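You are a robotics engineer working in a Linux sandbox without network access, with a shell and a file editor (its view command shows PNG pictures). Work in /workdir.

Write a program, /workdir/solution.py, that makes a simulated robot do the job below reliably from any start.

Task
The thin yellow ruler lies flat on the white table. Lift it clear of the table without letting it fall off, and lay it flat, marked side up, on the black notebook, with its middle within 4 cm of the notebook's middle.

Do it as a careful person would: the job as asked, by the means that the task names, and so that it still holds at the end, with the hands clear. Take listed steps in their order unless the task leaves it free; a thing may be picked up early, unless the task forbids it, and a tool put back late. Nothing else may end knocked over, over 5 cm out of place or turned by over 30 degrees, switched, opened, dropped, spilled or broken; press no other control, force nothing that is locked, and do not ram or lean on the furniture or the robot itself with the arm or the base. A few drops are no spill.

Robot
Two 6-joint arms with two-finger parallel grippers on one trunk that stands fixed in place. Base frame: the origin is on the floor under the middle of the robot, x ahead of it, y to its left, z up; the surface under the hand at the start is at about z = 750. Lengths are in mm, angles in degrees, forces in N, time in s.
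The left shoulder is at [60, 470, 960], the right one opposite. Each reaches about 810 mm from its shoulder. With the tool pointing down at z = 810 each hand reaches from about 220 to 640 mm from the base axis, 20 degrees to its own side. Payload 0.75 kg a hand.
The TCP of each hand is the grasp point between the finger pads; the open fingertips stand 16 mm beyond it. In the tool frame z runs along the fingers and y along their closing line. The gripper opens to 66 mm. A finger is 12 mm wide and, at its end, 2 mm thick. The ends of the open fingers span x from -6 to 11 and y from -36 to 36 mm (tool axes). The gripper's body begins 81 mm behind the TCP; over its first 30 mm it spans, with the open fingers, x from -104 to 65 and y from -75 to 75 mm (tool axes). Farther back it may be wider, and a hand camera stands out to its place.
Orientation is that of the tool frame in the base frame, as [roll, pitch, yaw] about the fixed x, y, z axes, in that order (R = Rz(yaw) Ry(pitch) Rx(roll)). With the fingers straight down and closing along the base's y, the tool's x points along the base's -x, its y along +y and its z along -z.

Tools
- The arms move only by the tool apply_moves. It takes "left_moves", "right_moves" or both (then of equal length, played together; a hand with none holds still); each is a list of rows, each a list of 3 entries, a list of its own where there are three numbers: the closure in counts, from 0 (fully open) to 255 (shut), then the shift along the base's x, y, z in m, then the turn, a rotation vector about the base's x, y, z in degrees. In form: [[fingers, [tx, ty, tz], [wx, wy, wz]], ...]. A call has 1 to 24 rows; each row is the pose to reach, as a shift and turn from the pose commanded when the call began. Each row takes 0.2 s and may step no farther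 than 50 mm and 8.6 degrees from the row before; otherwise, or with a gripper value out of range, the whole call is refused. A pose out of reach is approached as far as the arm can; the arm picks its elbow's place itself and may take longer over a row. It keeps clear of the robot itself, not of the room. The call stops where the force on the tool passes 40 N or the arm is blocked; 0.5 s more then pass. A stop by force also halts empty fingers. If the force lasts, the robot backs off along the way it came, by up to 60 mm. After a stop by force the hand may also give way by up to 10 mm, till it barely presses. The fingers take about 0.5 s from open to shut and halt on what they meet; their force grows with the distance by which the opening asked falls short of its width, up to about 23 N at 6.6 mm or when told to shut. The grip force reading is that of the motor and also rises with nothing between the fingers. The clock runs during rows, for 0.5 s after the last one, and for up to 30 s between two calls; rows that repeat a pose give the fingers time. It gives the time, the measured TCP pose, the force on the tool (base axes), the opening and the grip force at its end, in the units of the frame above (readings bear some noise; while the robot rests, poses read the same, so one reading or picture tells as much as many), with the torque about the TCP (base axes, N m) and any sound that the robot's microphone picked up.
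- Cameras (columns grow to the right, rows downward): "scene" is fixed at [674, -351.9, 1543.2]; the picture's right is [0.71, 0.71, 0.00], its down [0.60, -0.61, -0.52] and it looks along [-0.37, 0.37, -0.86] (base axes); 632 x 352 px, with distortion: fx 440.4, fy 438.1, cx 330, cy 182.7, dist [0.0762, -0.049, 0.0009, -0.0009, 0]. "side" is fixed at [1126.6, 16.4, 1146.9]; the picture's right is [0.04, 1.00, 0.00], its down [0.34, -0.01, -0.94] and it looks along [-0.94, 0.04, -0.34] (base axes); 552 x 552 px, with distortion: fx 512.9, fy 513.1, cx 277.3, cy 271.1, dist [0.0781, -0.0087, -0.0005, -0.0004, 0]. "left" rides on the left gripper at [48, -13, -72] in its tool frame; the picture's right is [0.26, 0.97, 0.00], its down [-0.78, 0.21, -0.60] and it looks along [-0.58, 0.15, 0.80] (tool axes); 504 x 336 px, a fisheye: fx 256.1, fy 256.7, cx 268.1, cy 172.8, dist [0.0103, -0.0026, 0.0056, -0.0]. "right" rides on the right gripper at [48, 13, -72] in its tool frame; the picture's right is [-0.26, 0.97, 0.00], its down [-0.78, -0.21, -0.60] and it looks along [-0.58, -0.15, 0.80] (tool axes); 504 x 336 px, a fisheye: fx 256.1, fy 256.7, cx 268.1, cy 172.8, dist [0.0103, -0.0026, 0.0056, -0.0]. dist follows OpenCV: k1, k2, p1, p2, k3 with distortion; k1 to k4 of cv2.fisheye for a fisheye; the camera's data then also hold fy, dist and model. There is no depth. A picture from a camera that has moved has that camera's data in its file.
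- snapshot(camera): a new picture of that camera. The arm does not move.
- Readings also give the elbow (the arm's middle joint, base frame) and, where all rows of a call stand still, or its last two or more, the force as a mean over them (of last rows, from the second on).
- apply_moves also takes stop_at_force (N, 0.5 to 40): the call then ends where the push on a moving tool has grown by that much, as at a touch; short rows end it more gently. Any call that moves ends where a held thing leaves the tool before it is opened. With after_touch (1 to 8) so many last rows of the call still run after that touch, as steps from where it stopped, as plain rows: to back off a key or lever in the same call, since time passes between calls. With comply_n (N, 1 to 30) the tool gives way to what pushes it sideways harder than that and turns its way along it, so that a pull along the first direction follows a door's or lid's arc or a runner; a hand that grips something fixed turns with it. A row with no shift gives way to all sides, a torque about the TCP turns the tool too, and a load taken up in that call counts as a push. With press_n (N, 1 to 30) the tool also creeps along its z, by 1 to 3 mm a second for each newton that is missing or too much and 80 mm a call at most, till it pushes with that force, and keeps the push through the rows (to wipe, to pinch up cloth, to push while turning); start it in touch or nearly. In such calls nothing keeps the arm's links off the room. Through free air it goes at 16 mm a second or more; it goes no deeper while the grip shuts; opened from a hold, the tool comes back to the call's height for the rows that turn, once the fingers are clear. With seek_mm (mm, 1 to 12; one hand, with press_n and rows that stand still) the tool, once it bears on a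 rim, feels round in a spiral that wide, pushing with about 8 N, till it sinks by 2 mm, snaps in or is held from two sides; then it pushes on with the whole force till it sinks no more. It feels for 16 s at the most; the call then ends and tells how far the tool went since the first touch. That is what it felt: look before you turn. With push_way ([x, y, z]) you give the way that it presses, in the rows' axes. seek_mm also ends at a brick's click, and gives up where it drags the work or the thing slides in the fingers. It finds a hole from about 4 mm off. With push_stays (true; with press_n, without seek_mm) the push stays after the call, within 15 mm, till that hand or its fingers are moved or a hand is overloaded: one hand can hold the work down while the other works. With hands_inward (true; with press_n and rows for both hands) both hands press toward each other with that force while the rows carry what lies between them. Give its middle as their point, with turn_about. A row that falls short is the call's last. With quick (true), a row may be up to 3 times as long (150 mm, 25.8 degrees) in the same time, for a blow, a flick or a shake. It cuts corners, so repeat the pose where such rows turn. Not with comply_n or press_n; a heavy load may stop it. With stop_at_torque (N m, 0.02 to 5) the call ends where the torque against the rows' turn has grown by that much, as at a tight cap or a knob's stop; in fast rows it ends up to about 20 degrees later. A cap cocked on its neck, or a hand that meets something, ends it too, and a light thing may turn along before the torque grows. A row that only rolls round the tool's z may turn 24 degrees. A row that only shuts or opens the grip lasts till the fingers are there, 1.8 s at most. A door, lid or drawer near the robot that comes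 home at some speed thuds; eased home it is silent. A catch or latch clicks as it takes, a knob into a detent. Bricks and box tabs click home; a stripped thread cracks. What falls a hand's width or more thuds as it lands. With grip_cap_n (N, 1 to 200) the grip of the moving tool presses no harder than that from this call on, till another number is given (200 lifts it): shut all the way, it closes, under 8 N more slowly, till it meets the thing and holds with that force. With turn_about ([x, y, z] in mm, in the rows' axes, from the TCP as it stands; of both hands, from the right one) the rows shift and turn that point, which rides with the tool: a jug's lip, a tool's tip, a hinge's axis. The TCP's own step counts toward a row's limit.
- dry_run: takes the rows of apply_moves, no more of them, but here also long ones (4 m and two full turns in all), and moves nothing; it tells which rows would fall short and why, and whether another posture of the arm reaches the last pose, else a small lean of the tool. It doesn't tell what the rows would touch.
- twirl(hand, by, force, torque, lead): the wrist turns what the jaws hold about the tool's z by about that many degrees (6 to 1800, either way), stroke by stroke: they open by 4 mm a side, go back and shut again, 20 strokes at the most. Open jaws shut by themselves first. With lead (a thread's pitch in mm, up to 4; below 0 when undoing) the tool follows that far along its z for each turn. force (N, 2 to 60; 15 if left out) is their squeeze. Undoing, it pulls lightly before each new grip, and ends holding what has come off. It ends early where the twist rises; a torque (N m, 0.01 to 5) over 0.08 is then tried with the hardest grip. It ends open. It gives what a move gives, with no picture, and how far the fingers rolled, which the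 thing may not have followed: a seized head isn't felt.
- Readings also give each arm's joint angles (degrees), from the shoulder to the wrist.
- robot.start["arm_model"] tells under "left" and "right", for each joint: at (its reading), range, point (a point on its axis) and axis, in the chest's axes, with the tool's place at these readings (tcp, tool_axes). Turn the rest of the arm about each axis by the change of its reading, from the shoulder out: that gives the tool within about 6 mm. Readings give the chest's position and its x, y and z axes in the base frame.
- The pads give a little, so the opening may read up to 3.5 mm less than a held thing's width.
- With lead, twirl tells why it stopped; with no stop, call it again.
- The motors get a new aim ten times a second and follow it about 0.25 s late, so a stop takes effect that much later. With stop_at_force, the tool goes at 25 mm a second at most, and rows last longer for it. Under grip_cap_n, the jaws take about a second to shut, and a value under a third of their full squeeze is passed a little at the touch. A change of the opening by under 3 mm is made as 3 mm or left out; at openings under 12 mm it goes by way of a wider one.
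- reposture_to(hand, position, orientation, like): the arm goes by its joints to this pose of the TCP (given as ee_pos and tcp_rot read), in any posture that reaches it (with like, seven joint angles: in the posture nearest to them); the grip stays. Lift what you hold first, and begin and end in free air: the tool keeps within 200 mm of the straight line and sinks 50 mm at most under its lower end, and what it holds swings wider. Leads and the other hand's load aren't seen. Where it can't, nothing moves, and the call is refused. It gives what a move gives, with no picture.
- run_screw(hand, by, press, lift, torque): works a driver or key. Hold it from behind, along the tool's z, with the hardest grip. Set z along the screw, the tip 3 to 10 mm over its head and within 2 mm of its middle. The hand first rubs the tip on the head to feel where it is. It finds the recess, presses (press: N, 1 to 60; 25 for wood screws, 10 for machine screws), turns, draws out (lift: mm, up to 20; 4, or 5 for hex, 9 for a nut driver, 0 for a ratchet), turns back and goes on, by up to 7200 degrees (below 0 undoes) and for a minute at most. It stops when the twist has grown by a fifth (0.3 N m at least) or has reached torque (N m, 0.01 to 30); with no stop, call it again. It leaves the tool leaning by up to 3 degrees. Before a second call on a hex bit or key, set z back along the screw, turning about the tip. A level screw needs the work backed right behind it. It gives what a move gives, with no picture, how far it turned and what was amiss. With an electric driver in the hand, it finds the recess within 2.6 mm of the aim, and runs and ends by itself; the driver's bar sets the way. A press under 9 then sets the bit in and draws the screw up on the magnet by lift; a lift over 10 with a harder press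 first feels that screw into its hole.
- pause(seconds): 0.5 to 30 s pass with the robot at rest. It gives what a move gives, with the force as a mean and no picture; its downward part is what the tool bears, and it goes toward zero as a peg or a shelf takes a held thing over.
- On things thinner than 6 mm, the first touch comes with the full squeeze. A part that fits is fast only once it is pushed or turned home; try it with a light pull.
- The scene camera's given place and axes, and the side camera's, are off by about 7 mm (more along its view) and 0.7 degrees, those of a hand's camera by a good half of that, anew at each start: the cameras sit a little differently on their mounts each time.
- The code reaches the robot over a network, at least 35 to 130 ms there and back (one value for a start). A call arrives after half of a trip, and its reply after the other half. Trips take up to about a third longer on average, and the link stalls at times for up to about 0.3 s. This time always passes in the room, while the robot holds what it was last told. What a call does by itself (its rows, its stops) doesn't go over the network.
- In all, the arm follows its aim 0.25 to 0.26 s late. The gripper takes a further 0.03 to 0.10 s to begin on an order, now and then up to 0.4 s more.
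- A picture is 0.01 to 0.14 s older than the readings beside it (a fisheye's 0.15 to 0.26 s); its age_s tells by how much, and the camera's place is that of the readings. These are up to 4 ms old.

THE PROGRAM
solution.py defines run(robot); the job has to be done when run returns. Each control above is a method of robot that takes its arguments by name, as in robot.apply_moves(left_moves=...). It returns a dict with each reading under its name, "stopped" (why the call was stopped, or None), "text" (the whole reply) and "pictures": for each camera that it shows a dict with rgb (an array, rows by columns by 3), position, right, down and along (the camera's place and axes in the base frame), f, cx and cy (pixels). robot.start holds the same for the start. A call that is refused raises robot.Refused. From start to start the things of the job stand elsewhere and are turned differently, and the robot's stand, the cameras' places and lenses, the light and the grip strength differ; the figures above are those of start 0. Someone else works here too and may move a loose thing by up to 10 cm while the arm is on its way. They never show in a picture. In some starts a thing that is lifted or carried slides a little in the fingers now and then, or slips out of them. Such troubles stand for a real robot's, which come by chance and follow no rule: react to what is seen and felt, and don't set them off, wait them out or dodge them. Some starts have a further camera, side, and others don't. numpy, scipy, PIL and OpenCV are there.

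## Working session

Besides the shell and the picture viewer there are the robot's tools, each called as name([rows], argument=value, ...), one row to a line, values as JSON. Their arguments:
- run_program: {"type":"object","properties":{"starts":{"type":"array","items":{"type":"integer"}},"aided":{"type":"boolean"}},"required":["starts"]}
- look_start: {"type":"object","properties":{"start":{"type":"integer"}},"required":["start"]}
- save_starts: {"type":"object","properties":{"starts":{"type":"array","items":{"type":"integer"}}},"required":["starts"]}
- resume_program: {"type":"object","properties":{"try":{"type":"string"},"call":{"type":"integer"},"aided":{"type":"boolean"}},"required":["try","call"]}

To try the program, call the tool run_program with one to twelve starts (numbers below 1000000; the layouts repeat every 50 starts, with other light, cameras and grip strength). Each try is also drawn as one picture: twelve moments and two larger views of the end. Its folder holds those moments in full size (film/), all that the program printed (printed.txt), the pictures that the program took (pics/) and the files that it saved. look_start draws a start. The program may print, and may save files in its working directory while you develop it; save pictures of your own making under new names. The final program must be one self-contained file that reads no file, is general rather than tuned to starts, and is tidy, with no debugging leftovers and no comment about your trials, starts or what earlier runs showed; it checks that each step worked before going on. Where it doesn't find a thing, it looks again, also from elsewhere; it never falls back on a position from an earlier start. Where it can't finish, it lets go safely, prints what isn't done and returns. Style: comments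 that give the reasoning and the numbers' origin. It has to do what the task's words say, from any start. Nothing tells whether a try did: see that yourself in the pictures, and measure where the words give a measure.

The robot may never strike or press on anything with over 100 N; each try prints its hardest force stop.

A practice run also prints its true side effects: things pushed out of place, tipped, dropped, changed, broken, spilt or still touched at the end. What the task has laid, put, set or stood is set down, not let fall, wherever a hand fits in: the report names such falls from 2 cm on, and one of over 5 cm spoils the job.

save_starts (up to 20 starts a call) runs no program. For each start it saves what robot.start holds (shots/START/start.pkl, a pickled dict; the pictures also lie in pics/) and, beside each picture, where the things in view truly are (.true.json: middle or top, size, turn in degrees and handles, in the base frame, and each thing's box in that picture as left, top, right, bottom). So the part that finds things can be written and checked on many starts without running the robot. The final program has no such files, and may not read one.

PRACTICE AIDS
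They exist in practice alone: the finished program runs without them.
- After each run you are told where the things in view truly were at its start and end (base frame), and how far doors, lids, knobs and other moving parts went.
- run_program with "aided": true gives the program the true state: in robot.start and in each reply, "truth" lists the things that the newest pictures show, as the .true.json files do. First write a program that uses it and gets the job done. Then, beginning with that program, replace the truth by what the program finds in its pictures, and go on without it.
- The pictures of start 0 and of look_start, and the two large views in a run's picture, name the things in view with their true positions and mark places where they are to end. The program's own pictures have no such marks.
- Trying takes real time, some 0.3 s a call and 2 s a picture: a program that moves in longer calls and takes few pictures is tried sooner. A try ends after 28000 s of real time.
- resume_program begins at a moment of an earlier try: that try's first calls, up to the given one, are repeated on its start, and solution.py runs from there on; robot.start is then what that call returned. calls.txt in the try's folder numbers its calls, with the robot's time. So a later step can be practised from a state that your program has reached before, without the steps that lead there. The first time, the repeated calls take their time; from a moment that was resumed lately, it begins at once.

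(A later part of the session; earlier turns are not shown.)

```bash
cd /workdir; cat build.sh; wc -l src/*.py; cat src/10_geometry.py src/20_vision.py
```

```text
#!/bin/sh
# ./build.sh [dev files...]  -> solution.py
cat src/*.py "$@" > solution.py && python3 -c "import ast;ast.parse(open('solution.py').read())"
   65 src/10_geometry.py
  242 src/20_vision.py
  186 src/30_arm.py
  181 src/40_plan.py
  232 src/50_job.py
  906 total
"""Lay the yellow ruler on the black notebook.

The ruler is about 3 mm thick, enough to be pinched by its long edges if both
fingertips touch the table. So the hand is levelled from its own picture of the
ruler, feels for the table, pinches, and carries the ruler low. Where no arm
reaches both things, one arm first sets the ruler down within the other's reach.
Every round starts with a fresh look, so a slip or a moved thing is simply dealt
with in the next round. Lengths are in mm, angles in degrees, in the base frame.
"""
from collections import namedtuple

import cv2
import numpy as np
from scipy import ndimage
from scipy.optimize import least_squares
from scipy.spatial.transform import Rotation

TABLE_Z = 750.0                 # from the robot's description; the hands feel for the exact height
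RULER = (312.0, 34.0, 2.6)      # length, width and thickness of the things, as measured
BOOK = (210.0, 155.0, 13.0)
RULER_FACE = (312.0, 32.8, 0.0)                         # the part that shows yellow; the sides lie in shade
UP = np.array([0.0, 0.0, 1.0])


def turn(rotvec):
    return Rotation.from_rotvec(rotvec, degrees=True).as_matrix()


def turn_between(a, b):
    """The rotation vector, in base axes, that takes the axes a to the axes b."""
    return Rotation.from_matrix(b @ a.T).as_rotvec(degrees=True)


def unit(vectors):
    return vectors / (np.linalg.norm(vectors, axis=-1, keepdims=True) + 1e-12)


def way(heading):
    """The level unit vector(s) of a heading about z."""
    a = np.radians(heading)
    return np.stack([np.cos(a), np.sin(a), np.zeros_like(a)], -1)


def heading_of(vector):
    return np.degrees(np.arctan2(vector[..., 1], vector[..., 0]))


def wrap(angle, period=360.0):
    return (angle + period / 2) % period - period / 2


def apart(a, b):
    """Distance as seen from above."""
    return np.linalg.norm((a - b)[..., :2], axis=-1)


def ramp(value, low, high):
    return np.clip((value - low) / (high - low), 0, 1)


def tool_axes(heading, lean):
    """Fingers down, closing across the heading, the tips leaning forward along it."""
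    return turn([0, 0, heading]) @ turn([0, -lean, 0]) @ np.diag([-1.0, 1.0, -1.0])


# ---------------------------------------------------------------- seeing

# The part of the table plane that an arm can reach, with half a ruler to spare.
AREA = np.array([[120.0, -560.0], [900.0, 640.0]])
CELL = 4.0


class View:
    """One picture with its camera, the colours scaled so that the table is white (1, 1, 1)."""

    def __init__(self, picture, camera, tcp=None):
        self.camera, self.tcp = camera, tcp             # a TCP only for a camera that rides on a hand
        self.place = np.array(picture["position"], float)
        axes = np.column_stack([picture["right"], picture["down"], picture["along"]])
        self.axes = Rotation.from_matrix(axes).as_matrix()
        self.focal = np.array([picture["f"], picture.get("fy", picture["f"])])
        self.centre = np.array([picture["cx"], picture["cy"]])
        self.dist = np.r_[picture.get("dist", []), np.zeros(5)]
        self.fisheye = picture.get("model") == "fisheye"
        self.rgb = np.asarray(picture["rgb"], np.float32)
        top, seen = self.from_above(TABLE_Z)
        # The table is the largest thing that is bright in all three colours.
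        colours = top[seen] if seen.any() else self.rgb.reshape(-1, 3)
        low, high = np.percentile(colours.min(1), [80, 97])
        white = np.median(colours[(colours.min(1) >= low) & (colours.min(1) <= high)], axis=0)
        self.rgb = self.rgb / np.maximum(white, 1)

    def pixels(self, points):
        x, y, z = np.moveaxis((points - self.place) @ self.axes, -1, 0)
        k = self.dist
        if self.fisheye:
            r = np.hypot(x, y) + 1e-9
            t = np.arctan2(r, z)
            gain = t * np.polyval([k[3], k[2], k[1], k[0], 1], np.minimum(t * t, 2.5)) / r
            u, v = x * gain, y * gain
        else:
            x, y = x / np.maximum(z, 1), y / np.maximum(z, 1)
            r2 = np.minimum(x * x + y * y, 1.5)         # the polynomial only holds near the picture
            gain = np.polyval([k[4], k[1], k[0], 1], r2)
            u = x * gain + 2 * k[2] * x * y + k[3] * (r2 + 2 * x * x)
            v = y * gain + 2 * k[3] * x * y + k[2] * (r2 + 2 * y * y)
        return np.stack([u, v], -1) * self.focal + self.centre

    def shows(self, uv):
        rows, columns = self.rgb.shape[:2]
        return ((uv >= 2) & (uv <= [columns - 3, rows - 3])).all(-1)

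    def from_above(self, z):
        """The picture redrawn on the level plane at z (rows along x), and which cells it covers."""
        points = area_points(z)
        uv = self.pixels(points).astype(np.float32)
        top = cv2.remap(self.rgb, uv[..., 0], uv[..., 1], cv2.INTER_LINEAR)
        seen = self.shows(uv)
        if self.tcp is not None:
            # At a grazing angle, a hand's few degrees of error distort the plane beyond use.
            seen &= apart(points, self.place) < 3 * (self.place[2] - z)
        return top, seen


def area_points(z):
    x, y = np.meshgrid(*(np.arange(low, high, CELL) for low, high in AREA.T), indexing="ij")
    return np.stack([x, y, np.full(x.shape, z)], -1)


def yellowness(rgb):
    """About 0.7 on the ruler, 0 on anything grey; the green term keeps red and orange low."""
    return np.minimum(rgb[..., 0], 1.15 * rgb[..., 1]) - rgb[..., 2]


def colour_classes(top, seen):
    """Soft maps of yellow, of other strong colours, of table white and of black."""
    most, least = top.max(-1), top.min(-1)
    lit = ramp(most, 0.25, 0.4) * seen
    share = yellowness(top) / np.maximum(most, 0.1)
    yellow = lit * ramp(share, 0.2, 0.45) * ramp(top[..., 1] / np.maximum(top[..., 0], 0.1), 0.6, 0.7)
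    colourful = lit * ramp(1 - least / np.maximum(most, 0.1), 0.35, 0.5)
    white = seen * ramp(least, 0.4, 0.7) * (1 - ramp(share, 0.08, 0.2))
    black = seen * (1 - ramp(most, 0.3, 0.55))
    return yellow, np.maximum(colourful - yellow, 0), white, black


def box_mask(size, heading, grow=0.0):
    """A turned rectangle on the grid of the view from above."""
    half = int((np.hypot(size[0], size[1]) / 2 + 1.5 * abs(grow)) / CELL) + 2
    x, y = np.mgrid[-half:half + 1, -half:half + 1] * CELL
    c, s, _ = way(heading)
    beyond = np.maximum(np.abs(x * c + y * s) - size[0] / 2, np.abs(y * c - x * s) - size[1] / 2)
    return beyond.astype(np.float32)


def match_box(inner, rim, size, z, count):
    """The best places for a rectangle with a high mean of `inner` in it and of `rim` round it.

    What is hidden or out of the picture counts as nothing either way, so a thing is
    still found where an arm covers part of it. Gives (score, middle, heading) tuples.
    """
    headings = np.arange(0, 180, 4.0)
    scores = []
    for heading in headings:
        beyond = box_mask(size, heading, 20)
        score = 0
        for image, mask in ((inner, beyond < -1), (rim, (beyond > 3) & (beyond < 18))):
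            kernel = mask.astype(np.float32) / mask.sum()
            score = score + cv2.filter2D(image.astype(np.float32), -1, kernel, borderType=cv2.BORDER_CONSTANT)
        scores.append(score)
    best, which = np.max(scores, 0), np.argmax(scores, 0)
    points, found = area_points(z), []
    for _ in range(count):
        cell = np.unravel_index(best.argmax(), best.shape)
        found.append((best[cell], points[cell], headings[which[cell]]))
        best[apart(points, points[cell]) < 50] = -np.inf
    return found


def box_axes(pose):
    """A pose is the middle of the top face, the heading, and the tilts about the base's x and y."""
    return turn([pose[4], pose[5], 0]) @ turn([0, 0, pose[3]])


def box_outline(size):
    """Points round a box's top in its own frame, their outward normals, and the side of each."""
    points, normals, sides = [], [], []
    for side, (axis, sign) in enumerate([(0, 1), (0, -1), (1, 1), (1, -1)]):
        half = size[1 - axis] / 2 - 3                   # the corners are blurred
        count = int(np.clip(half, 24, 80))
        normal = sign * np.eye(3)[axis]
        points.append(normal * size[axis] / 2 + np.outer(np.linspace(-half, half, count), np.eye(3)[1 - axis]))
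        normals.append(np.tile(normal, (count, 1)))
        sides.append(np.full(count, side))
    return np.vstack(points), np.vstack(normals), np.concatenate(sides)


def fit_box(view, image, size, pose):
    """Fit a box's outline to the edges where `image` falls off outward, to a fraction of a pixel.

    Gives the pose and the share of each side (front end, rear end, left, right) that was found.
    """
    local, normals, sides = box_outline(size)
    # A seventh number lets blur swell or shrink the outline, which would otherwise pass for a tilt.
    prior = pose = np.r_[pose, 0.0]
    if view.tcp is None:                                # a fixed camera is off by about 7 mm and 0.7 degrees
        sigma, reaches = np.array([20, 20, 8, 5, 1.5, 1.5, 0.3]), (8, 4, 2)
    else:                                               # a hand by up to 6 degrees
        sigma, reaches = np.array([30, 30, 10, 8, 4, 4, 0.3]), (20, 10, 5, 2.5, 2)
    for reach in reaches:
        # Where a side face is turned to the camera, its lower edge forms the outline.
        facing = ((view.place - pose[:3]) @ box_axes(pose) - local) * normals
        rim = local - np.outer(facing.sum(1) > 0, UP) * size[2]

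        def sight_lines(p):
            """The rays to the points, and the outward normals of the planes through camera and edges."""
            axes = box_axes(p)
            rays = unit(p[:3] + (rim + p[6] * normals) @ axes.T - view.place)
            return rays, unit(np.cross(rays, np.cross(UP, normals) @ axes.T))

        rays, across = sight_lines(pose)
        uv = view.pixels(view.place + 1000 * rays)
        out = view.pixels(view.place + 1000 * rays + across) - uv
        per_radian, out = 1000 * np.linalg.norm(out, axis=1), unit(out)
        steps = np.arange(-reach - 2, reach + 2.1, 0.5)
        line = uv[:, None] + steps[:, None] * out[:, None]
        profile = ndimage.map_coordinates(image, [line[..., 1], line[..., 0]], order=1, mode="nearest")
        fall = -ndimage.gaussian_filter1d(profile, 2.0, axis=1, order=1, mode="nearest", truncate=2.5)
        fall = np.nan_to_num(fall) * view.shows(line)
        k = fall[:, 4:-4].argmax(1) + 4
        a, b, c = (fall[np.arange(len(k)), k + d] for d in (-1, 0, 1))
        # A full step of 0.7 falls by about 0.1 a sample; grain stays under 0.01.
        good = (b > 0.018) & (b >= a) & (b >= c) & (a > 0) & (c > 0)
        edge = steps[k] + 0.25 * (a - c) / np.minimum(a - 2 * b + c, -1e-9)

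        def misses(p):
            return edge + per_radian * (sight_lines(p)[1] * rays).sum(1)

        def residuals(p):
            """Fingers, shadows and glare make false edges: far misses count little, unlikely poses much."""
            miss = misses(p)[good] / max(0.3, reach / 6)
            return np.r_[np.sign(miss) * np.sqrt(np.log1p(miss ** 2)), np.sinh(np.clip((p - prior) / sigma, -9, 9))]

        pose = least_squares(residuals, pose, x_scale=sigma, max_nfev=20).x
    hit = good & (np.abs(misses(pose)) < 1.2) & (abs(pose[6]) < 2)      # no blur swells it by more
    return pose[:6], np.array([hit[sides == side].mean() for side in range(4)])


# middle, heading: where the thing is in the base frame, as well as this camera can tell.
# pose: the fit in the camera's own, slightly wrong, idea of that frame. sides: see fit_box.
Sighting = namedtuple("Sighting", "middle heading pose sides view")


def sighting(view, pose, sides, z):
    if view.tcp is None:                                # from afar, the known height beats the fitted one
        middle = view.place + (pose[:3] - view.place) * (z - view.place[2]) / (pose[2] - view.place[2])
    else:                                               # the thing lies level, so its tilt is the hand's error
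        middle = view.tcp + (pose[:3] - view.tcp) @ turn([pose[4], pose[5], 0])
    return Sighting(middle, pose[3], pose, sides, view)


def fit_ruler(view, guess):
    """The ruler near a guessed pose; None unless an end and a good part of both edges show."""
    plain = ndimage.grey_closing(yellowness(view.rgb), 5)               # the print could pass for an end
    pose, sides = fit_box(view, plain, RULER_FACE, guess)
    return sighting(view, pose, sides, guess[2]) if sides[:2].max() > 0.5 and sides[2:].min() > 0.2 else None


def find_ruler(view, z):
    """The ruler, anywhere with its top at about z, or None."""
    yellow, other, white, _ = colour_classes(*view.from_above(z))
    # Yellow stripes in a cloth lose by the colours beside them.
    for score, middle, heading in match_box(yellow - other - 0.7 * white, -(yellow + 2 * other), RULER, z, 2):
        if score > 0.12:
            found = fit_ruler(view, [*middle, heading, 0, 0])
            if found:
                return found
    return None


def shows_print(ruler):
    """Is the marked side up? The row of figures darkens its lane by 5 % or more; grain makes under 2 %."""
    along, across = np.meshgrid(np.arange(-140.0, 141), np.arange(-8.0, 9, 2))
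    face = np.stack([along, across, np.zeros_like(along)], -1)
    uv = ruler.view.pixels(ruler.pose[:3] + face @ box_axes(ruler.pose).T)
    light = ruler.view.rgb[..., :2].mean(-1)
    ink = 1 - light / np.maximum(ndimage.grey_closing(light, 5), 0.05)
    shown = ruler.view.shows(uv)
    lanes = (ndimage.map_coordinates(ink, [uv[..., 1], uv[..., 0]], order=1) * shown).sum(1) / (shown.sum(1) + 1)
    return np.ptp(lanes) > 0.025


def find_book(view):
    """The notebook; None unless three sides show, as two don't tell its length from its width."""
    z = TABLE_Z + BOOK[2]
    yellow, other, white, black = colour_classes(*view.from_above(z))
    # The ruler may cover a side, and its own edges must not stand in for it.
    darkness = np.where(yellowness(view.rgb) > 0.2, np.nan, -np.minimum(view.rgb.min(-1), 1))
    found = []
    for score, middle, heading in match_box(0.3 * black - white - other, white, BOOK, z, 3):
        if score > 0.3:
            pose, sides = fit_box(view, darkness, BOOK, [*middle, heading, 0, 0])
            if np.sort(sides)[1] > 0.3 and sides.mean() > 0.5:
                found.append((score + sides.mean(), sighting(view, pose, sides, z)))
    return max(found, key=lambda entry: entry[0])[1] if found else None
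```

```bash
cd /workdir; cat src/30_arm.py src/40_plan.py
```

```text
# ---------------------------------------------------------------- moving

JOINTS = [0, 1, 3, 4, 5, 6]     # the third of the seven readings is a dummy
# Friction keeps each joint about this far behind its command (measured in free air).
# At the shoulder that is 13 mm either way, a third of the carrying height.
DEAD_BAND = np.array([0.12, 1.35, 0.45, 0.15, 0.22, 0.2])
FULL_OPENING = 66.0


class Arm:
    """One arm. Every move starts from the measured pose and allows for the joints' dead bands."""

    def __init__(self, robot, side):
        self.robot, self.side, self.reading = robot, side, robot.start
        model, chest = robot.start["arm_model"][side], np.array(robot.start["chest position"])
        self.home = np.array(model["at"])[JOINTS]
        self.pivots = np.array(model["point"])[JOINTS] + chest
        hinges = np.array(model["axis"])[JOINTS]
        self.hinges = hinges / np.linalg.norm(hinges, axis=1, keepdims=True)
        self.home_tcp = np.array(model["tcp"]) + chest
        self.home_axes = Rotation.from_matrix(np.array(model["tool_axes"]).T).as_matrix()
        self.shoulder, elbow, wrist = self.pivots[[1, 2, 4]]
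        self.upper_arm, self.forearm, self.hand = np.linalg.norm(
            [elbow - self.shoulder, wrist - elbow, self.home_tcp - wrist], axis=1)
        self.slack = np.zeros(6)                        # how far each joint's command is ahead of it
        self.opening = FULL_OPENING                     # as commanded

    @property
    def tcp(self):
        return np.array(self.reading[self.side + "_ee_pos"], float)

    @property
    def axes(self):
        return Rotation.from_euler("xyz", self.reading[self.side + "_tcp_rot"], degrees=True).as_matrix()

    @property
    def width(self):
        return self.reading[self.side + "_gripper_width"]

    @property
    def closure(self):
        return round(255 * (1 - self.opening / FULL_OPENING))

    @property
    def joints(self):
        return self.solve(self.tcp, self.axes, np.array(self.reading[self.side + "_joint angles"])[JOINTS])

    @property
    def stretched(self):
        """With the elbow near straight, the joints' friction alone can read as the 40 N that stop a call."""
        wrist = self.tcp - self.hand * self.axes[:, 2]
        return np.linalg.norm(wrist - self.shoulder) > self.upper_arm + self.forearm - 80

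    def bearing(self, tcp, axes):
        """The heading of the arm's plane with the tool at this pose."""
        return heading_of(tcp - self.hand * axes[:, 2] - self.shoulder)

    def forward(self, q):
        """TCP, tool axes and Jacobian (per degree) at the joint angles q."""
        axes, shift, pivots, hinges = np.eye(3), np.zeros(3), [], []
        for step, pivot, hinge in zip(turn(self.hinges * (q - self.home)[:, None]), self.pivots, self.hinges):
            pivots.append(axes @ pivot + shift)
            hinges.append(axes @ hinge)
            shift = shift + axes @ (pivot - step @ pivot)
            axes = axes @ step
        tcp = axes @ self.home_tcp + shift
        jacobian = np.hstack([np.radians(np.cross(hinges, tcp - np.array(pivots))), hinges]).T
        return tcp, axes @ self.home_axes, jacobian

    def solve(self, tcp, axes, q):
        """Joint angles near q for a pose, drawn in toward the shoulder if it is out of reach."""
        wrist = tcp - self.hand * axes[:, 2] - self.shoulder
        longest = self.upper_arm + self.forearm - 4     # just short of a straight elbow
        tcp = tcp - wrist * max(0, 1 - longest / np.linalg.norm(wrist))
        for _ in range(60):
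            at, at_axes, jacobian = self.forward(q)
            error = np.r_[tcp - at, turn_between(at_axes, axes)]
            if np.abs(error).max() < 0.01:
                break
            step = np.linalg.solve(jacobian.T @ jacobian + 0.01 * np.eye(6), jacobian.T @ error)
            q = q + step * min(1, 15 / (np.abs(step).max() + 1e-9))
        return q

    def send(self, rows, **options):
        self.reading = self.robot.apply_moves(**{self.side + "_moves": rows}, **options)
        if self.reading["stopped"]:                     # the robot has dropped its command's lead
            self.slack = np.zeros(6)
        return self.reading["stopped"]

    def follow(self, path):
        """Run through a list of joint angles. Gives the reason if the robot stopped on the way."""
        q, slack = self.joints, self.slack
        commands = [q + slack]
        for q_next in path:
            # A joint that sets off gets its whole dead band, but not at once for a mere wobble.
            slack = np.clip(slack + 6 * (q_next - q), -DEAD_BAND, DEAD_BAND)
            q, last = q_next, commands[-1]
            (p0, a0, _), (p1, a1, _) = self.forward(last), self.forward(q + slack)
            # A row may step 50 mm and 8.6 degrees.
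            pieces = int(max(np.linalg.norm(p1 - p0) / 44, np.linalg.norm(turn_between(a0, a1)) / 7.5)) + 1
            commands += list(np.linspace(last, q + slack, pieces + 1)[1:])
        poses = [self.forward(command)[:2] for command in commands]
        for first in range(0, len(poses) - 1, 24):
            (p0, a0), *rest = poses[first:first + 25]
            if self.send([[self.closure, ((p - p0) / 1000).tolist(), turn_between(a0, a).tolist()] for p, a in rest]):
                return self.reading["stopped"]
        self.slack = np.clip(commands[-1] - self.joints, -DEAD_BAND, DEAD_BAND)
        return None

    def move(self, tcp, axes, step=15.0, within=6.0):
        """Go straight to a pose, `step` mm a row; go again if friction left the TCP off its place."""
        for _ in range(4):
            start, start_axes, q = self.tcp, self.axes, self.joints
            rotation = turn_between(start_axes, axes)
            count = int(max(np.linalg.norm(tcp - start) / step, np.linalg.norm(rotation) / 4)) + 1
            path = []
            for t in np.linspace(0, 1, count + 1)[1:]:
                q = self.solve(start + t * (tcp - start), turn(t * rotation) @ start_axes, q)
                path.append(q)
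            stopped = self.follow(path + [q])           # the last row lets the arm settle
            if np.linalg.norm(self.tcp - self.forward(q)[0]) < within:
                return None
            if stopped and not self.stretched:
                break
        return stopped

    def travel(self, tcp, axes):
        """Go a long way by the joints, which keeps the wrist from flipping, in an upward arc."""
        bearing = wrap(self.bearing(tcp, axes) - self.bearing(self.home_tcp, self.home_axes))
        twist = wrap(heading_of(-axes[:, 0]) - self.bearing(tcp, axes)) \
            - wrap(heading_of(-self.home_axes[:, 0]) - self.bearing(self.home_tcp, self.home_axes))
        seed = self.home + np.array([bearing / self.hinges[0, 2], 0, 0, 0, 0, twist / self.hinges[5, 2]])
        start, goal = self.joints, self.solve(tcp, axes, seed)
        way_length = np.linalg.norm(tcp - self.tcp)
        count = int(max(np.abs(goal - start).max() / 6, way_length / 30)) + 2
        t = np.linspace(0, 1, count + 1)[1:]
        path = start + np.outer(t, goal - start)
        path[:, 1] -= min(6, way_length / 50) * np.sin(np.pi * t)
        return self.follow([*path, goal])

    def stay(self, rows, **options):
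        return self.send([[self.closure, [0, 0, 0], [0, 0, 0]]] * rows, **options)

    def set_opening(self, opening):
        self.opening = opening
        return self.stay(3)

    def creep(self, force):
        """Press downward for a while; gives how far the tool sank."""
        before, joints = self.tcp, self.joints
        descent = self.solve(before - 5 * UP, self.axes, joints) - joints
        if not self.stay(12, press_n=force, push_way=[0, 0, -1]):
            self.slack = np.clip(6 * descent, -DEAD_BAND, DEAD_BAND)
        return before[2] - self.tcp[2]

    def touch_down(self, expected):
        """Creep down until the tool bears lightly on something; False if it sinks far past the height expected.

        Friction blurs the force reading, so the sign of a touch is a call that gets no deeper. A
        call at 4 N lowers the command by about 25 mm, so two outlast the shoulder's dead band.
        Much more than 4 N would jam the fingertips on the table as they close.
        """
        # First take up the shoulder's dead band, or the wrist sets off alone and swings the tips aside.
        if self.slack[1] < DEAD_BAND[1] / 2:
            self.follow([self.solve(self.tcp - 4 * UP, self.axes, self.joints)] * 2)
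        self.creep(4)
        for _ in range(8):
            if self.tcp[2] < expected - 25:
                break
            if self.creep(4) < 1:
                if self.tcp[2] < expected + 9:
                    return True
                stands = self.creep(8) < 1              # too high for a touch: is it only friction?
                self.creep(4)
                if stands:
                    return True
        return False

    def park(self):
        """Wait high at the arm's own side, out of the cameras' sight lines and the other arm's way."""
        outward = np.sign(self.shoulder[1])
        tcp = np.array([340.0, 400.0 * outward, 1010.0])
        if np.linalg.norm(self.tcp - tcp) > 40:
            self.travel(tcp, tool_axes(-30.0 * outward, 0))


# ---------------------------------------------------------------- planning

# The fingers may lean along the ruler and take it short of its middle; both add reach.
# lean: degrees from upright. short: mm from the ruler's middle back toward the hand.
# caution: 1 leaves room for a distant camera's error; 0 once things are measured from the hand.
Grasp = namedtuple("Grasp", "arm lean short caution", defaults=[1.0])
LEANS, SHORTS = (0, 10, 20, 28, 35), (-50, 0, 25, 50, 75)
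HEADINGS = np.arange(-180, 180, 10.0)
# A leg takes the ruler, held by `grasp` and pointing to `heading`, to `goal` and `goal_heading`.
Leg = namedtuple("Leg", "grasp heading goal goal_heading final")
OPENING = 62.0                  # 14 mm a side beside the ruler: 5 for the arm's miss, 9 for its camera's error
TIP_REACH = 16.0                # the fingertips stand this far beyond the TCP
SHELF_X, SHELF_TOP = 180.0, 840.0                       # front and top of the board the arms stand on
CARRY = 36.0                    # clears the notebook by over 2 cm, yet a slip is only a short fall


def tip_in_tool(lean):
    """The lowest point of the fingertips: with a lean, their rear corner."""
    return np.array([2.5 + 6 * np.tanh(lean / 5), 0, TIP_REACH])


def least_x(heading):
    """How near the robot the middle of a carried ruler may come, for its end to miss the shelf."""
    along = np.abs(way(heading))
    return SHELF_X + 35 + (RULER[0] * along[..., 0] + RULER[1] * along[..., 1]) / 2


def strain(grasp, middle, heading):
    """How awkward the grasp is with the ruler at these poses; infinite where it can't be had."""
    arm, lean, caution = grasp.arm, np.radians(grasp.lean), grasp.caution
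    ahead = way(heading)
    tips = middle - grasp.short * ahead
    fingers = np.sin(lean) * ahead - np.cos(lean) * UP
    wrist = tips - (arm.hand + TIP_REACH) * fingers - arm.shoulder
    reach = np.linalg.norm(wrist, axis=-1)
    twist = wrap(heading - heading_of(wrist))
    bend = np.arccos(np.clip((arm.forearm ** 2 + reach ** 2 - arm.upper_arm ** 2) / (2 * arm.forearm * reach), -1, 1))
    slope = np.arcsin(wrist[..., 2] / reach) - bend
    # The sine of the angle by which the hand hangs below the forearm's line; at 0 the wrist flips.
    hang = np.sin(lean) * np.cos(np.radians(twist)) * np.sin(slope) + np.cos(lean) * np.cos(slope)
    spare = arm.upper_arm + arm.forearm - reach
    fine = (spare > 22 + 15 * caution) & (reach > 200 + 30 * caution)
    fine &= (hang > 0.15 + 0.1 * caution) & (np.abs(twist) < 140 - 10 * caution)
    # The rear corners of the gripper's body (65 mm back, 75 mm aside, 97 mm up the fingers).
    rear = tips - 97 * fingers - 65 * (np.cos(lean) * ahead + np.sin(lean) * UP)
    fine &= (rear[..., 0] - 75 * np.abs(ahead[..., 1]) > SHELF_X + 10 + 15 * caution) | (rear[..., 2] > SHELF_TOP + 5)
    return np.where(fine, ramp(spare, 70, 25) + 0.5 * ramp(hang, 0.45, 0.25), np.inf)


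def grasp_cost(grasp):
    """Upright at the middle is the surest hold: no torque, and the tips' whole width bears."""
    return (grasp.lean / 30) ** 2 + (grasp.short / 40) ** 2


def carry_path(grasp, start, heading, goal, goal_heading, step=110.0):
    """Poses of the ruler from start to goal. It turns the way that doesn't wind up the wrist."""
    bearings = heading_of(np.array([start, goal]) - grasp.arm.shoulder)
    swing = wrap(goal_heading - bearings[1]) - wrap(heading - bearings[0]) + wrap(bearings[1] - bearings[0])
    t = np.linspace(0, 1, int(max(apart(start, goal) / step, abs(swing) / (step / 3))) + 2)
    middles, headings = start + np.outer(t, goal - start), heading + t * swing
    middles[:, 0] = np.maximum(middles[:, 0], least_x(headings))
    middles[:, 2] = TABLE_Z + RULER[2] + CARRY
    return middles, headings


def can_carry(grasp, *ends):
    return np.isfinite(strain(grasp, *carry_path(grasp, *ends, step=25))).all()


def beyond_box(points, middle, heading, size):
    """How far the points lie outside a level rectangle (negative inside)."""
    offset = points - middle
    return np.maximum(np.abs(offset @ way(heading)) - size[0] / 2, np.abs(offset @ way(heading + 90)) - size[1] / 2)


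class Table:
    """A map from the picture that showed the ruler: the table's edges and the room between things."""

    def __init__(self, ruler, book):
        self.view = ruler.view
        self.shift = np.zeros(3)                        # from this picture's idea of places to the arm's
        top, seen = self.view.from_above(TABLE_Z)
        points, grey = area_points(TABLE_Z), top.min(-1)
        on_ruler = beyond_box(points, ruler.middle, ruler.heading, RULER) < 14
        on_book = beyond_box(points, book.middle, book.heading, BOOK) < 20
        # The robot stands square to the table, so the near and the right edge are the grid
        # lines, outward of both things, along which the most cells turn from dark to white.
        white = np.where(seen & ~on_ruler & ~on_book, ramp(grey, 0.4, 0.7), np.nan)
        self.corner = np.minimum(ruler.middle, book.middle)[:2] - 30        # where no edge shows
        for axis in (0, 1):
            lines = np.arange(*AREA[:, axis], CELL)
            rise = np.nansum(np.roll(white, -3, axis) - np.roll(white, 3, axis), 1 - axis)
            rise = ndimage.uniform_filter1d(rise, 5) * (lines < self.corner[axis] + 30)
            if rise.max() * CELL > 40:
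                self.corner[axis] = lines[rise.argmax()]
        # Shadows are soft, but even a white cloth has a hem darker than what lies beside it.
        hems = ndimage.grey_closing(grey, 5) - grey > 0.07
        bare = seen & (grey > 0.5) & (top.max(-1) - grey < 0.2) & ~hems | on_ruler
        outside = self.inland(points) < 16              # the ruler's ends may stick out there
        # The bare patch round the ruler, or else the largest; narrow gaps in a hem don't link patches.
        patches, count = ndimage.label(ndimage.binary_erosion(bare & ~outside, iterations=3))
        weights = 1 + 1000 * (apart(points, ruler.middle) < 10) * ~on_book
        votes = np.bincount(patches.ravel(), weights.ravel(), count + 2)[1:]
        patch = ndimage.binary_dilation(patches == 1 + votes.argmax(), iterations=4)
        self.clearance = ndimage.distance_transform_edt(patch | outside) * CELL

    def inland(self, points):
        """How far the points are from the table's edges."""
        return ((points - self.shift)[..., :2] - self.corner).min(-1)

    def room(self, points):
        """How far the points are from anything but the ruler, or from what wasn't seen."""
        cells = ((points - self.shift)[..., :2] - AREA[0]) / CELL
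        return ndimage.map_coordinates(self.clearance, cells.reshape(-1, 2).T, order=1).reshape(cells.shape[:-1])


def pick_cost(grasp, middle, heading, book, table):
    """Both fingertips must come down on what the ruler lies on, not on a thing beside it or in the air."""
    tips = middle - grasp.short * way(heading) + np.outer([-1, 1], way(heading + 90)) * (OPENING / 2 + 3)
    cost = grasp_cost(grasp) + float(strain(grasp, middle, heading)) + 8 * ramp(table.inland(tips).min(), 30, 5)
    if beyond_box(middle, book.middle, book.heading, BOOK) > 0:
        cost += 5 * ramp(table.room(tips).min(), 10, 2)
    return cost


def book_costs(grasp, book, table):
    """The cost of laying the ruler on the notebook with this grasp, for each of HEADINGS."""
    fine = book.middle[0] + 10 * (1 - grasp.caution) > least_x(HEADINGS)
    if grasp.short:                                     # a push on an overhanging part would tip it
        fine &= table.inland(book.middle - grasp.short * way(HEADINGS)) > 30 + 15 * grasp.caution
    cost = np.where(fine, strain(grasp, book.middle, HEADINGS), np.inf)
    # Along the notebook the ruler has the most support.
    return cost + 0.6 * ramp(np.abs(wrap(HEADINGS - book.heading, 180)), 0, 40)


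def stopovers(table, book):
    """Poses on bare table with room for the ruler and the open fingers, and a cost for tight ones."""
    points = area_points(TABLE_Z + RULER[2])[::5, ::5].reshape(-1, 3) + table.shift
    points = points[(table.room(points) > 50) & (table.inland(points) > 80)]
    middles, headings = np.repeat(points, len(HEADINGS), 0), np.tile(HEADINGS, len(points))
    stations = np.linspace(-0.5, 0.5, 13)
    spine = middles[:, None] + stations[:, None] * RULER[0] * way(headings)[:, None]
    room = np.minimum(table.room(spine), beyond_box(spine, book.middle, book.heading, BOOK))
    # The inner half needs room for the fingers as well as for the ruler.
    spare = (room - np.where(np.abs(stations) < 0.26, 45, 24)).min(1)
    keep = (spare > 0) & (middles[:, 0] > least_x(headings))
    tight = ramp(spare, 25, 0) + 0.3 * ramp(table.inland(spine).min(1), 20, -60)
    return middles[keep], headings[keep], tight[keep]


def plan(arms, middle, heading, book, table, held=None):
    """The first leg of the easiest way to the notebook: straight there, or by a stopover.

    With `held`, the ruler is already in that grasp. None if there is no way.
    """
    grasps = [Grasp(arm, lean, short) for arm in arms for lean in LEANS for short in SHORTS]
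    picks = [(held, heading, 0.0)] if held else [
        (g, h, pick_cost(g, middle, h, book, table)) for g in grasps for h in (heading, heading + 180)]
    middles, headings, onward = stopovers(table, book)
    # From a stopover, the cheapest last leg; the ruler may be taken from either end.
    last = np.full(len(middles), np.inf)
    for g in grasps:
        cost = grasp_cost(g) + book_costs(g, book, table).min()
        if np.isfinite(cost):
            last = np.minimum(last, cost + np.minimum(strain(g, middles, headings), strain(g, middles, headings + 180)))
    # A second pinch is a second chance to slip, and so is every stretch of way.
    onward = onward + last + 1.0 + (apart(middles, middle) + apart(middles, book.middle)) / 1000
    direct = apart(middle, book.middle) / 1000
    options = []
    for g, h, cost in picks:
        if np.isfinite(cost):
            for goals, goal_headings, costs, final in (
                    (np.tile(book.middle, (len(HEADINGS), 1)), HEADINGS, direct + book_costs(g, book, table), True),
                    (middles, headings, onward + strain(g, middles, headings), False)):
                costs = cost + costs + np.abs(wrap(goal_headings - h)) / 400
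                options += [(costs[k], Leg(g, h, goals[k], goal_headings[k], final))
                            for k in np.argsort(costs)[:12] if np.isfinite(costs[k])]
    for _, leg in sorted(options, key=lambda option: option[0]):
        if can_carry(leg.grasp, middle, leg.heading, leg.goal, leg.goal_heading):
            return leg
    return None
```

```bash
cd /workdir; cat src/50_job.py; cat dev/debug.py; cat dev/summ.sh
```

```text
# ---------------------------------------------------------------- the job

HOVER, LOW = 75.0, 14.0         # tip heights for the first and the last look; the hand judges height to 6 mm
# 10 mm under the ruler's width gives the full squeeze, yet a ruler that escapes isn't stood on edge.
PINCH = 24.0
ON_TARGET = 28.0                # the 40 mm allowed, less what a picture may misjudge
ROUNDS = 10


class Trouble(Exception):
    """A step didn't work. The hand lets go safely, and the next round starts with a fresh look."""


def tool_pose(grasp, middle, heading, tilt):
    """TCP and tool axes, as the arm reads them, that put the fingertips level with the ruler's underside."""
    axes = tool_axes(heading, grasp.lean)
    return middle - grasp.short * way(heading) - RULER[2] * UP - axes @ tip_in_tool(grasp.lean), tilt @ axes


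def tilt_of(seen):
    """By how much the hand's read axes are off, from a thing that lies level."""
    return turn([*np.clip(seen.pose[4:], -8, 8), 0])


def holds(arm):
    """Told to close further, the fingers stand at the ruler's width (the pads give up to 3.5 mm)."""
    return arm.opening == PINCH and RULER[1] - 4 < arm.width < RULER[1] + 2


class Load:
    """The ruler in a hand: where it sits in the fingers, and how to keep it level."""

    def __init__(self, grasp, middle, heading, tilt):
        self.grasp, self.arm = grasp, grasp.arm
        tcp, axes = self.arm.tcp, self.arm.axes
        # Its middle and axes in the tool frame; the fingers have centred it and turned it square.
        self.seat = axes.T @ tilt @ (middle - tcp) * [1, 0, 1]
        self.seat_axes = axes.T @ tilt @ turn([0, 0, heading_of(np.cross(axes[:, 1], UP))])
        # The hand's tilt error comes from the joints, so it turns with the arm's plane.
        self.error = turn_between(np.eye(3), tilt) @ turn([0, 0, self.arm.bearing(tcp, axes)])

    def tilt(self, tcp, axes):
        return turn(turn([0, 0, self.arm.bearing(tcp, axes)]) @ self.error)

    @property
    def middle(self):
        tcp, axes = self.arm.tcp, self.arm.axes
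        return tcp + self.tilt(tcp, axes).T @ axes @ self.seat

    @property
    def heading(self):
        return heading_of(self.arm.axes @ self.seat_axes[:, 0])

    def move(self, middle, heading, step=15.0):
        level = turn([0, 0, heading]) @ self.seat_axes.T
        tcp = middle - level @ self.seat
        if self.arm.move(tcp, self.tilt(tcp, level) @ level, step):
            raise Trouble("the hand met something on the way")
        if not holds(self.arm):
            raise Trouble("the ruler slipped out of the fingers")


class Job:
    def __init__(self, robot):
        self.robot = robot
        self.arms = [Arm(robot, "left"), Arm(robot, "right")]
        self.fixed_cameras = [name for name in ("scene", "side") if name in robot.start["pictures"]]
        # What to add to a camera's places to get the arms'; a fixed camera may be 4 cm off.
        self.offsets = {}

    def view(self, camera, tcp=None):
        return View(self.robot.snapshot(camera=camera)["pictures"][camera], camera, tcp)

    def hand_view(self, arm):
        return self.view(arm.side, arm.tcp)

    def place_of(self, seen):
        return seen.middle + self.offsets.get(seen.view.camera, 0)

    def compare(self, middle):
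        """Learn the fixed cameras' offsets from the ruler, which a hand knows to be at `middle`.

        Gives the notebook as the first camera with a known offset sees it, or None.
        """
        for camera in self.fixed_cameras:
            view = self.view(camera)
            ruler = find_ruler(view, middle[2])
            # Where the hand hides one end, its outline can pass for that end; so both have to show.
            if ruler and ruler.sides[:2].min() > 0.5 and apart(ruler.middle, middle) < 90:
                self.offsets[camera] = (middle - ruler.middle) * [1, 1, 0]
            book = find_book(view) if camera in self.offsets else None
            if book:
                return book
        return None

    def next_leg(self, middle, heading, book, table, held=None):
        table.shift = self.offsets.get(table.view.camera, np.zeros(3))
        return plan(self.arms, middle, heading, book._replace(middle=self.place_of(book)), table, held)

    def all_views(self):
        """Pictures from ever more places, each taken only when it is asked for."""
        for camera in self.fixed_cameras:
            yield self.view(camera)
        for x, y in ((380, 100), (330, 300), (300, -40), (450, 220)):
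            for arm in self.arms:
                outward = np.sign(arm.shoulder[1])
                arm.travel(np.array([x, y * outward, 1060.0]), tool_axes(-30.0 * outward, -5))
                view = self.hand_view(arm)
                arm.park()
                yield view

    def survey(self):
        """The ruler and the notebook, from one picture if possible, with both hands out of the way."""
        for arm in self.arms:
            arm.park()
        ruler = book = None
        for count, view in enumerate(self.all_views(), 1):
            pair = find_ruler(view, TABLE_Z + RULER[2]), find_book(view)
            ruler, book = pair if all(pair) else (ruler or pair[0], book or pair[1])
            if all(pair) or ruler and book and count >= len(self.fixed_cameras):
                break
        else:
            raise Trouble("the %s can't be seen" % ("notebook" if ruler else "ruler"))
        raised = sighting(ruler.view, ruler.pose, ruler.sides, TABLE_Z + BOOK[2] + RULER[2])
        return raised if beyond_box(raised.middle, book.middle, book.heading, BOOK) < 0 else ruler, book

    def line_up(self, grasp, middle, heading):
        """Bring the open fingers down astride the ruler, levelled and centred by the hand's own pictures."""
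        arm, expected, tilt, height, misses = grasp.arm, middle, np.eye(3), HOVER, 0
        arm.opening = OPENING
        arm.travel(*tool_pose(grasp, middle + height * UP, heading, tilt))
        for _ in range(9):
            seen = find_ruler(self.hand_view(arm), expected[2])
            if seen is None:                            # glare moves with the camera, and height widens the view
                misses, height = misses + 1, HOVER + 40 * misses
                if misses > 3:
                    raise Trouble("the hand's camera doesn't find the ruler")
                arm.move(arm.tcp + 15 * UP, arm.axes)
                arm.move(*tool_pose(grasp, middle + height * UP + 25 * (-1) ** misses * way(heading), heading, tilt))
                continue
            middle, heading, tilt = seen.middle, heading + wrap(seen.heading - heading, 180), tilt_of(seen)
            if apart(middle, expected) > 45 or not np.isfinite(strain(grasp, middle, heading)):
                self.let_go(arm)                        # it was moved, or the distant camera is far off
                arm.park()
                self.compare(np.r_[middle[:2], expected[2]])
                raise Trouble("the ruler doesn't lie where this grasp was planned for")
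            tcp, axes = tool_pose(grasp, middle, heading, tilt)
            along, across, above = np.abs((arm.tcp - tcp) @ turn([0, 0, heading]))
            roll, _, yaw = np.abs(turn_between(axes, arm.axes) @ turn([0, 0, heading]))
            if height == LOW and along < 15 and across < 5 and roll < 1.5 and yaw < 4:
                return middle, heading, tilt
            if above < 30 and (across > 10 or yaw > 10):                    # don't sweep over the ruler
                arm.move(arm.tcp + 25 * UP, arm.axes)
            height = LOW if height < HOVER and across < 12 and yaw < 8 else 40.0
            arm.move(tcp + height * UP, axes)
        raise Trouble("the hand doesn't come to rest astride the ruler")

    def pick(self, grasp, middle, heading, tilt):
        """Feel for the surface on both sides of the ruler, pinch its edges and lift it straight up."""
        arm = grasp.arm
        for _ in range(3):
            if not arm.touch_down(tool_pose(grasp, middle, heading, tilt)[0][2]):
                raise Trouble("the fingertips don't come down beside the ruler")
            if not arm.set_opening(PINCH):
                break
            arm.set_opening(OPENING)                    # a stop halts the fingers and may lift the hand
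        if not holds(arm):
            raise Trouble("the fingers missed the ruler's edges")
        load = Load(grasp, middle, heading, tilt)
        load.move(np.r_[load.middle[:2], TABLE_Z + RULER[2] + CARRY], load.heading, step=8)
        return load

    def carry(self, load, leg, book, table):
        """Take the ruler to its goal; gives the height to lay it at.

        The two are compared anew after each stretch, in case the notebook was moved or the ruler has slid.
        """
        book = self.compare(load.middle) or book
        for _ in range(5):
            leg = self.next_leg(load.middle, load.heading, book, table, load.grasp) or leg
            middles, headings = carry_path(load.grasp, load.middle, load.heading, leg.goal, leg.goal_heading)
            for middle, heading in zip(middles[1:], headings[1:]):
                load.move(middle, heading)
            earlier, book = self.place_of(book), self.compare(load.middle) or book
            if apart(self.place_of(book), load.middle if leg.final else earlier) < (12 if leg.final else 30):
                break
        return TABLE_Z + RULER[2] + (BOOK[2] if leg.final else 0)

    def let_go(self, arm, expected=TABLE_Z + TIP_REACH):
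        """Set down what the hand holds, open, and rise clear."""
        if holds(arm):
            arm.touch_down(expected)
        if arm.tcp[2] < TABLE_Z + 100:
            # Fingers that slide on the cover drag the notebook along, so they part only a little down there.
            arm.set_opening(max(arm.opening, RULER[1] + 12))
            arm.move(arm.tcp + 15 * UP, arm.axes, step=8)
            arm.opening = OPENING
            arm.move(np.r_[arm.tcp[:2], TABLE_Z + 120], arm.axes, step=25, within=15)

    def do_leg(self, ruler, book):
        table = Table(ruler, book)
        leg = self.next_leg(self.place_of(ruler), ruler.heading, book, table)
        if leg is None:
            raise Trouble("no grasp within the arms' reach gets the ruler to the notebook")
        grasp, arm = leg.grasp._replace(caution=0.0), leg.grasp.arm
        try:
            middle, heading, tilt = self.line_up(grasp, self.place_of(ruler), leg.heading)
            self.offsets[ruler.view.camera] = (middle - ruler.middle) * [1, 1, 0]
            load = self.pick(grasp, middle, heading, tilt)
            z = self.carry(load, leg, book, table)
            load.move(np.r_[load.middle[:2], z + 10], load.heading, step=8)
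            self.let_go(arm, arm.tcp[2] - (load.middle[2] - z))
        finally:
            self.let_go(arm)


def run(robot):
    job = Job(robot)
    for rounds_left in range(ROUNDS, -1, -1):
        try:
            ruler, book = job.survey()
            if apart(job.place_of(ruler), job.place_of(book)) < ON_TARGET:
                print("Done: the ruler lies on the notebook." if shows_print(ruler) else
                      "Not done: the ruler lies on the notebook, but its marks don't show.")
                return
            if rounds_left:
                job.do_leg(ruler, book)
        except (Trouble, robot.Refused) as trouble:
            print("Trouble:", trouble)
    print("Not done: the ruler doesn't lie on the middle of the notebook.")


# ---- development only: logging wrappers (never part of the final program)
np.set_printoptions(precision=1, suppress=True, linewidth=220)
_T = {}
import builtins, pickle
_log = open('log.txt', 'w'); _moves = []
def print(*a):
    builtins.print(*a, file=_log, flush=True)
    if not str(a[0]).startswith(' ') or 'STOPPED' in str(a[0]): builtins.print(*a)
_run = run
def run(robot):
    class R:
        Refused = robot.Refused; start = robot.start
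        def __getattr__(s, n): return getattr(robot, n)
        def apply_moves(s, **k):
            r = robot.apply_moves(**k); _moves.append((k, {a: b for a, b in r.items() if a not in ('pictures', 'text', 'truth')})); return r
    try: _run(R())
    finally: pickle.dump(({a: b for a, b in robot.start.items() if a != 'pictures'}, _moves), open('moves.pkl', 'wb'))
def _tr(n):
    t = _T.get(n)
    return '' if t is None else f"[T {n[0]} {t['centre']} y{t['yaw']} t{t['tilt']} z{t['foot_top_z']}]"
def _wrap(cls, name, after):
    f = getattr(cls, name) if not isinstance(cls, dict) else cls[name]
    def g(*a, **k):
        r = f(*a, **k); after(r, *a, **k); return r
    if isinstance(cls, dict): cls[name] = g
    else: setattr(cls, name, g)
def _view(self, camera, tcp=None):
    r = self.robot.snapshot(camera=camera); _T.clear(); _T['cam'] = camera
    for t in r.get('truth', []): _T[t['name']] = t
    return View(r['pictures'][camera], camera, tcp)
Job.view = _view
def _s(s): return 'None' if s is None else f"{s.middle} h{s.heading:.1f} tilt{s.pose[4:]} {(s.sides*9.9).astype(int)}"
_wrap(globals(), 'find_ruler', lambda r, v, z: print('  ruler', _T.get('cam'), _s(r), '' if v.tcp is None else f'tcp {v.tcp}', _tr('ruler')))
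_wrap(globals(), 'find_book', lambda r, v: print('  book ', _T.get('cam'), _s(r), _tr('notebook')))
_wrap(globals(), 'plan', lambda l, *a, **k: print(' plan', 'None' if l is None else f"{l.grasp.arm.side} lean {l.grasp.lean} short {l.grasp.short} h {wrap(l.heading):.0f} -> {l.goal} {l.goal_heading} {'final' if l.final else 'stop'}"))
_wrap(Arm, 'send', lambda r, s, *a, **k: r and print('  STOPPED', r[:90], s.tcp, s.reading[s.side + '_contact_force']))
_td = Arm.touch_down
def _touch(s, e):
    zs = [s.tcp[2]]; f = s.send; p = s.tcp
    def g(*a, **k):
        r = f(*a, **k); zs.append(s.tcp[2]); return r
    s.send = g
    try: r = _td(s, e)
    finally: del s.send
    print('  touch', r, np.array(zs), f'expected {e:.1f} drift {apart(p, s.tcp):.1f}', 'F', s.reading[s.side + '_contact_force']); return r
Arm.touch_down = _touch
_wrap(Arm, 'set_opening', lambda r, s, o: print(f'  opening {o} -> {s.width} z {s.tcp[2]} F', s.reading[s.side + '_contact_force'], 't', s.reading['time_s']))
_wrap(Load, 'move', lambda r, s, m, h, **k: print('  carried', s.middle, f'h{s.heading:.0f} miss', s.middle - m, 'w', s.arm.width))
#!/bin/sh
# dev/summ.sh RUN [pattern]
for d in $(ls -d runs/$1_* | sort -V); do echo "== $d"; grep -E "${2:-touch|STOP|Trouble|None|plan}" $d/log.txt | cut -c1-${3:-140}; done
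```

```bash
cd /workdir; ./build.sh dev/debug.py; tail -5 solution.py
```

```text
    finally: del s.send
    print('  touch', r, np.array(zs), f'expected {e:.1f} drift {apart(p, s.tcp):.1f}', 'F', s.reading[s.side + '_contact_force']); return r
Arm.touch_down = _touch
_wrap(Arm, 'set_opening', lambda r, s, o: print(f'  opening {o} -> {s.width} z {s.tcp[2]} F', s.reading[s.side + '_contact_force'], 't', s.reading['time_s']))
_wrap(Load, 'move', lambda r, s, m, h, **k: print('  carried', s.middle, f'h{s.heading:.0f} miss', s.middle - m, 'w', s.arm.width))
```

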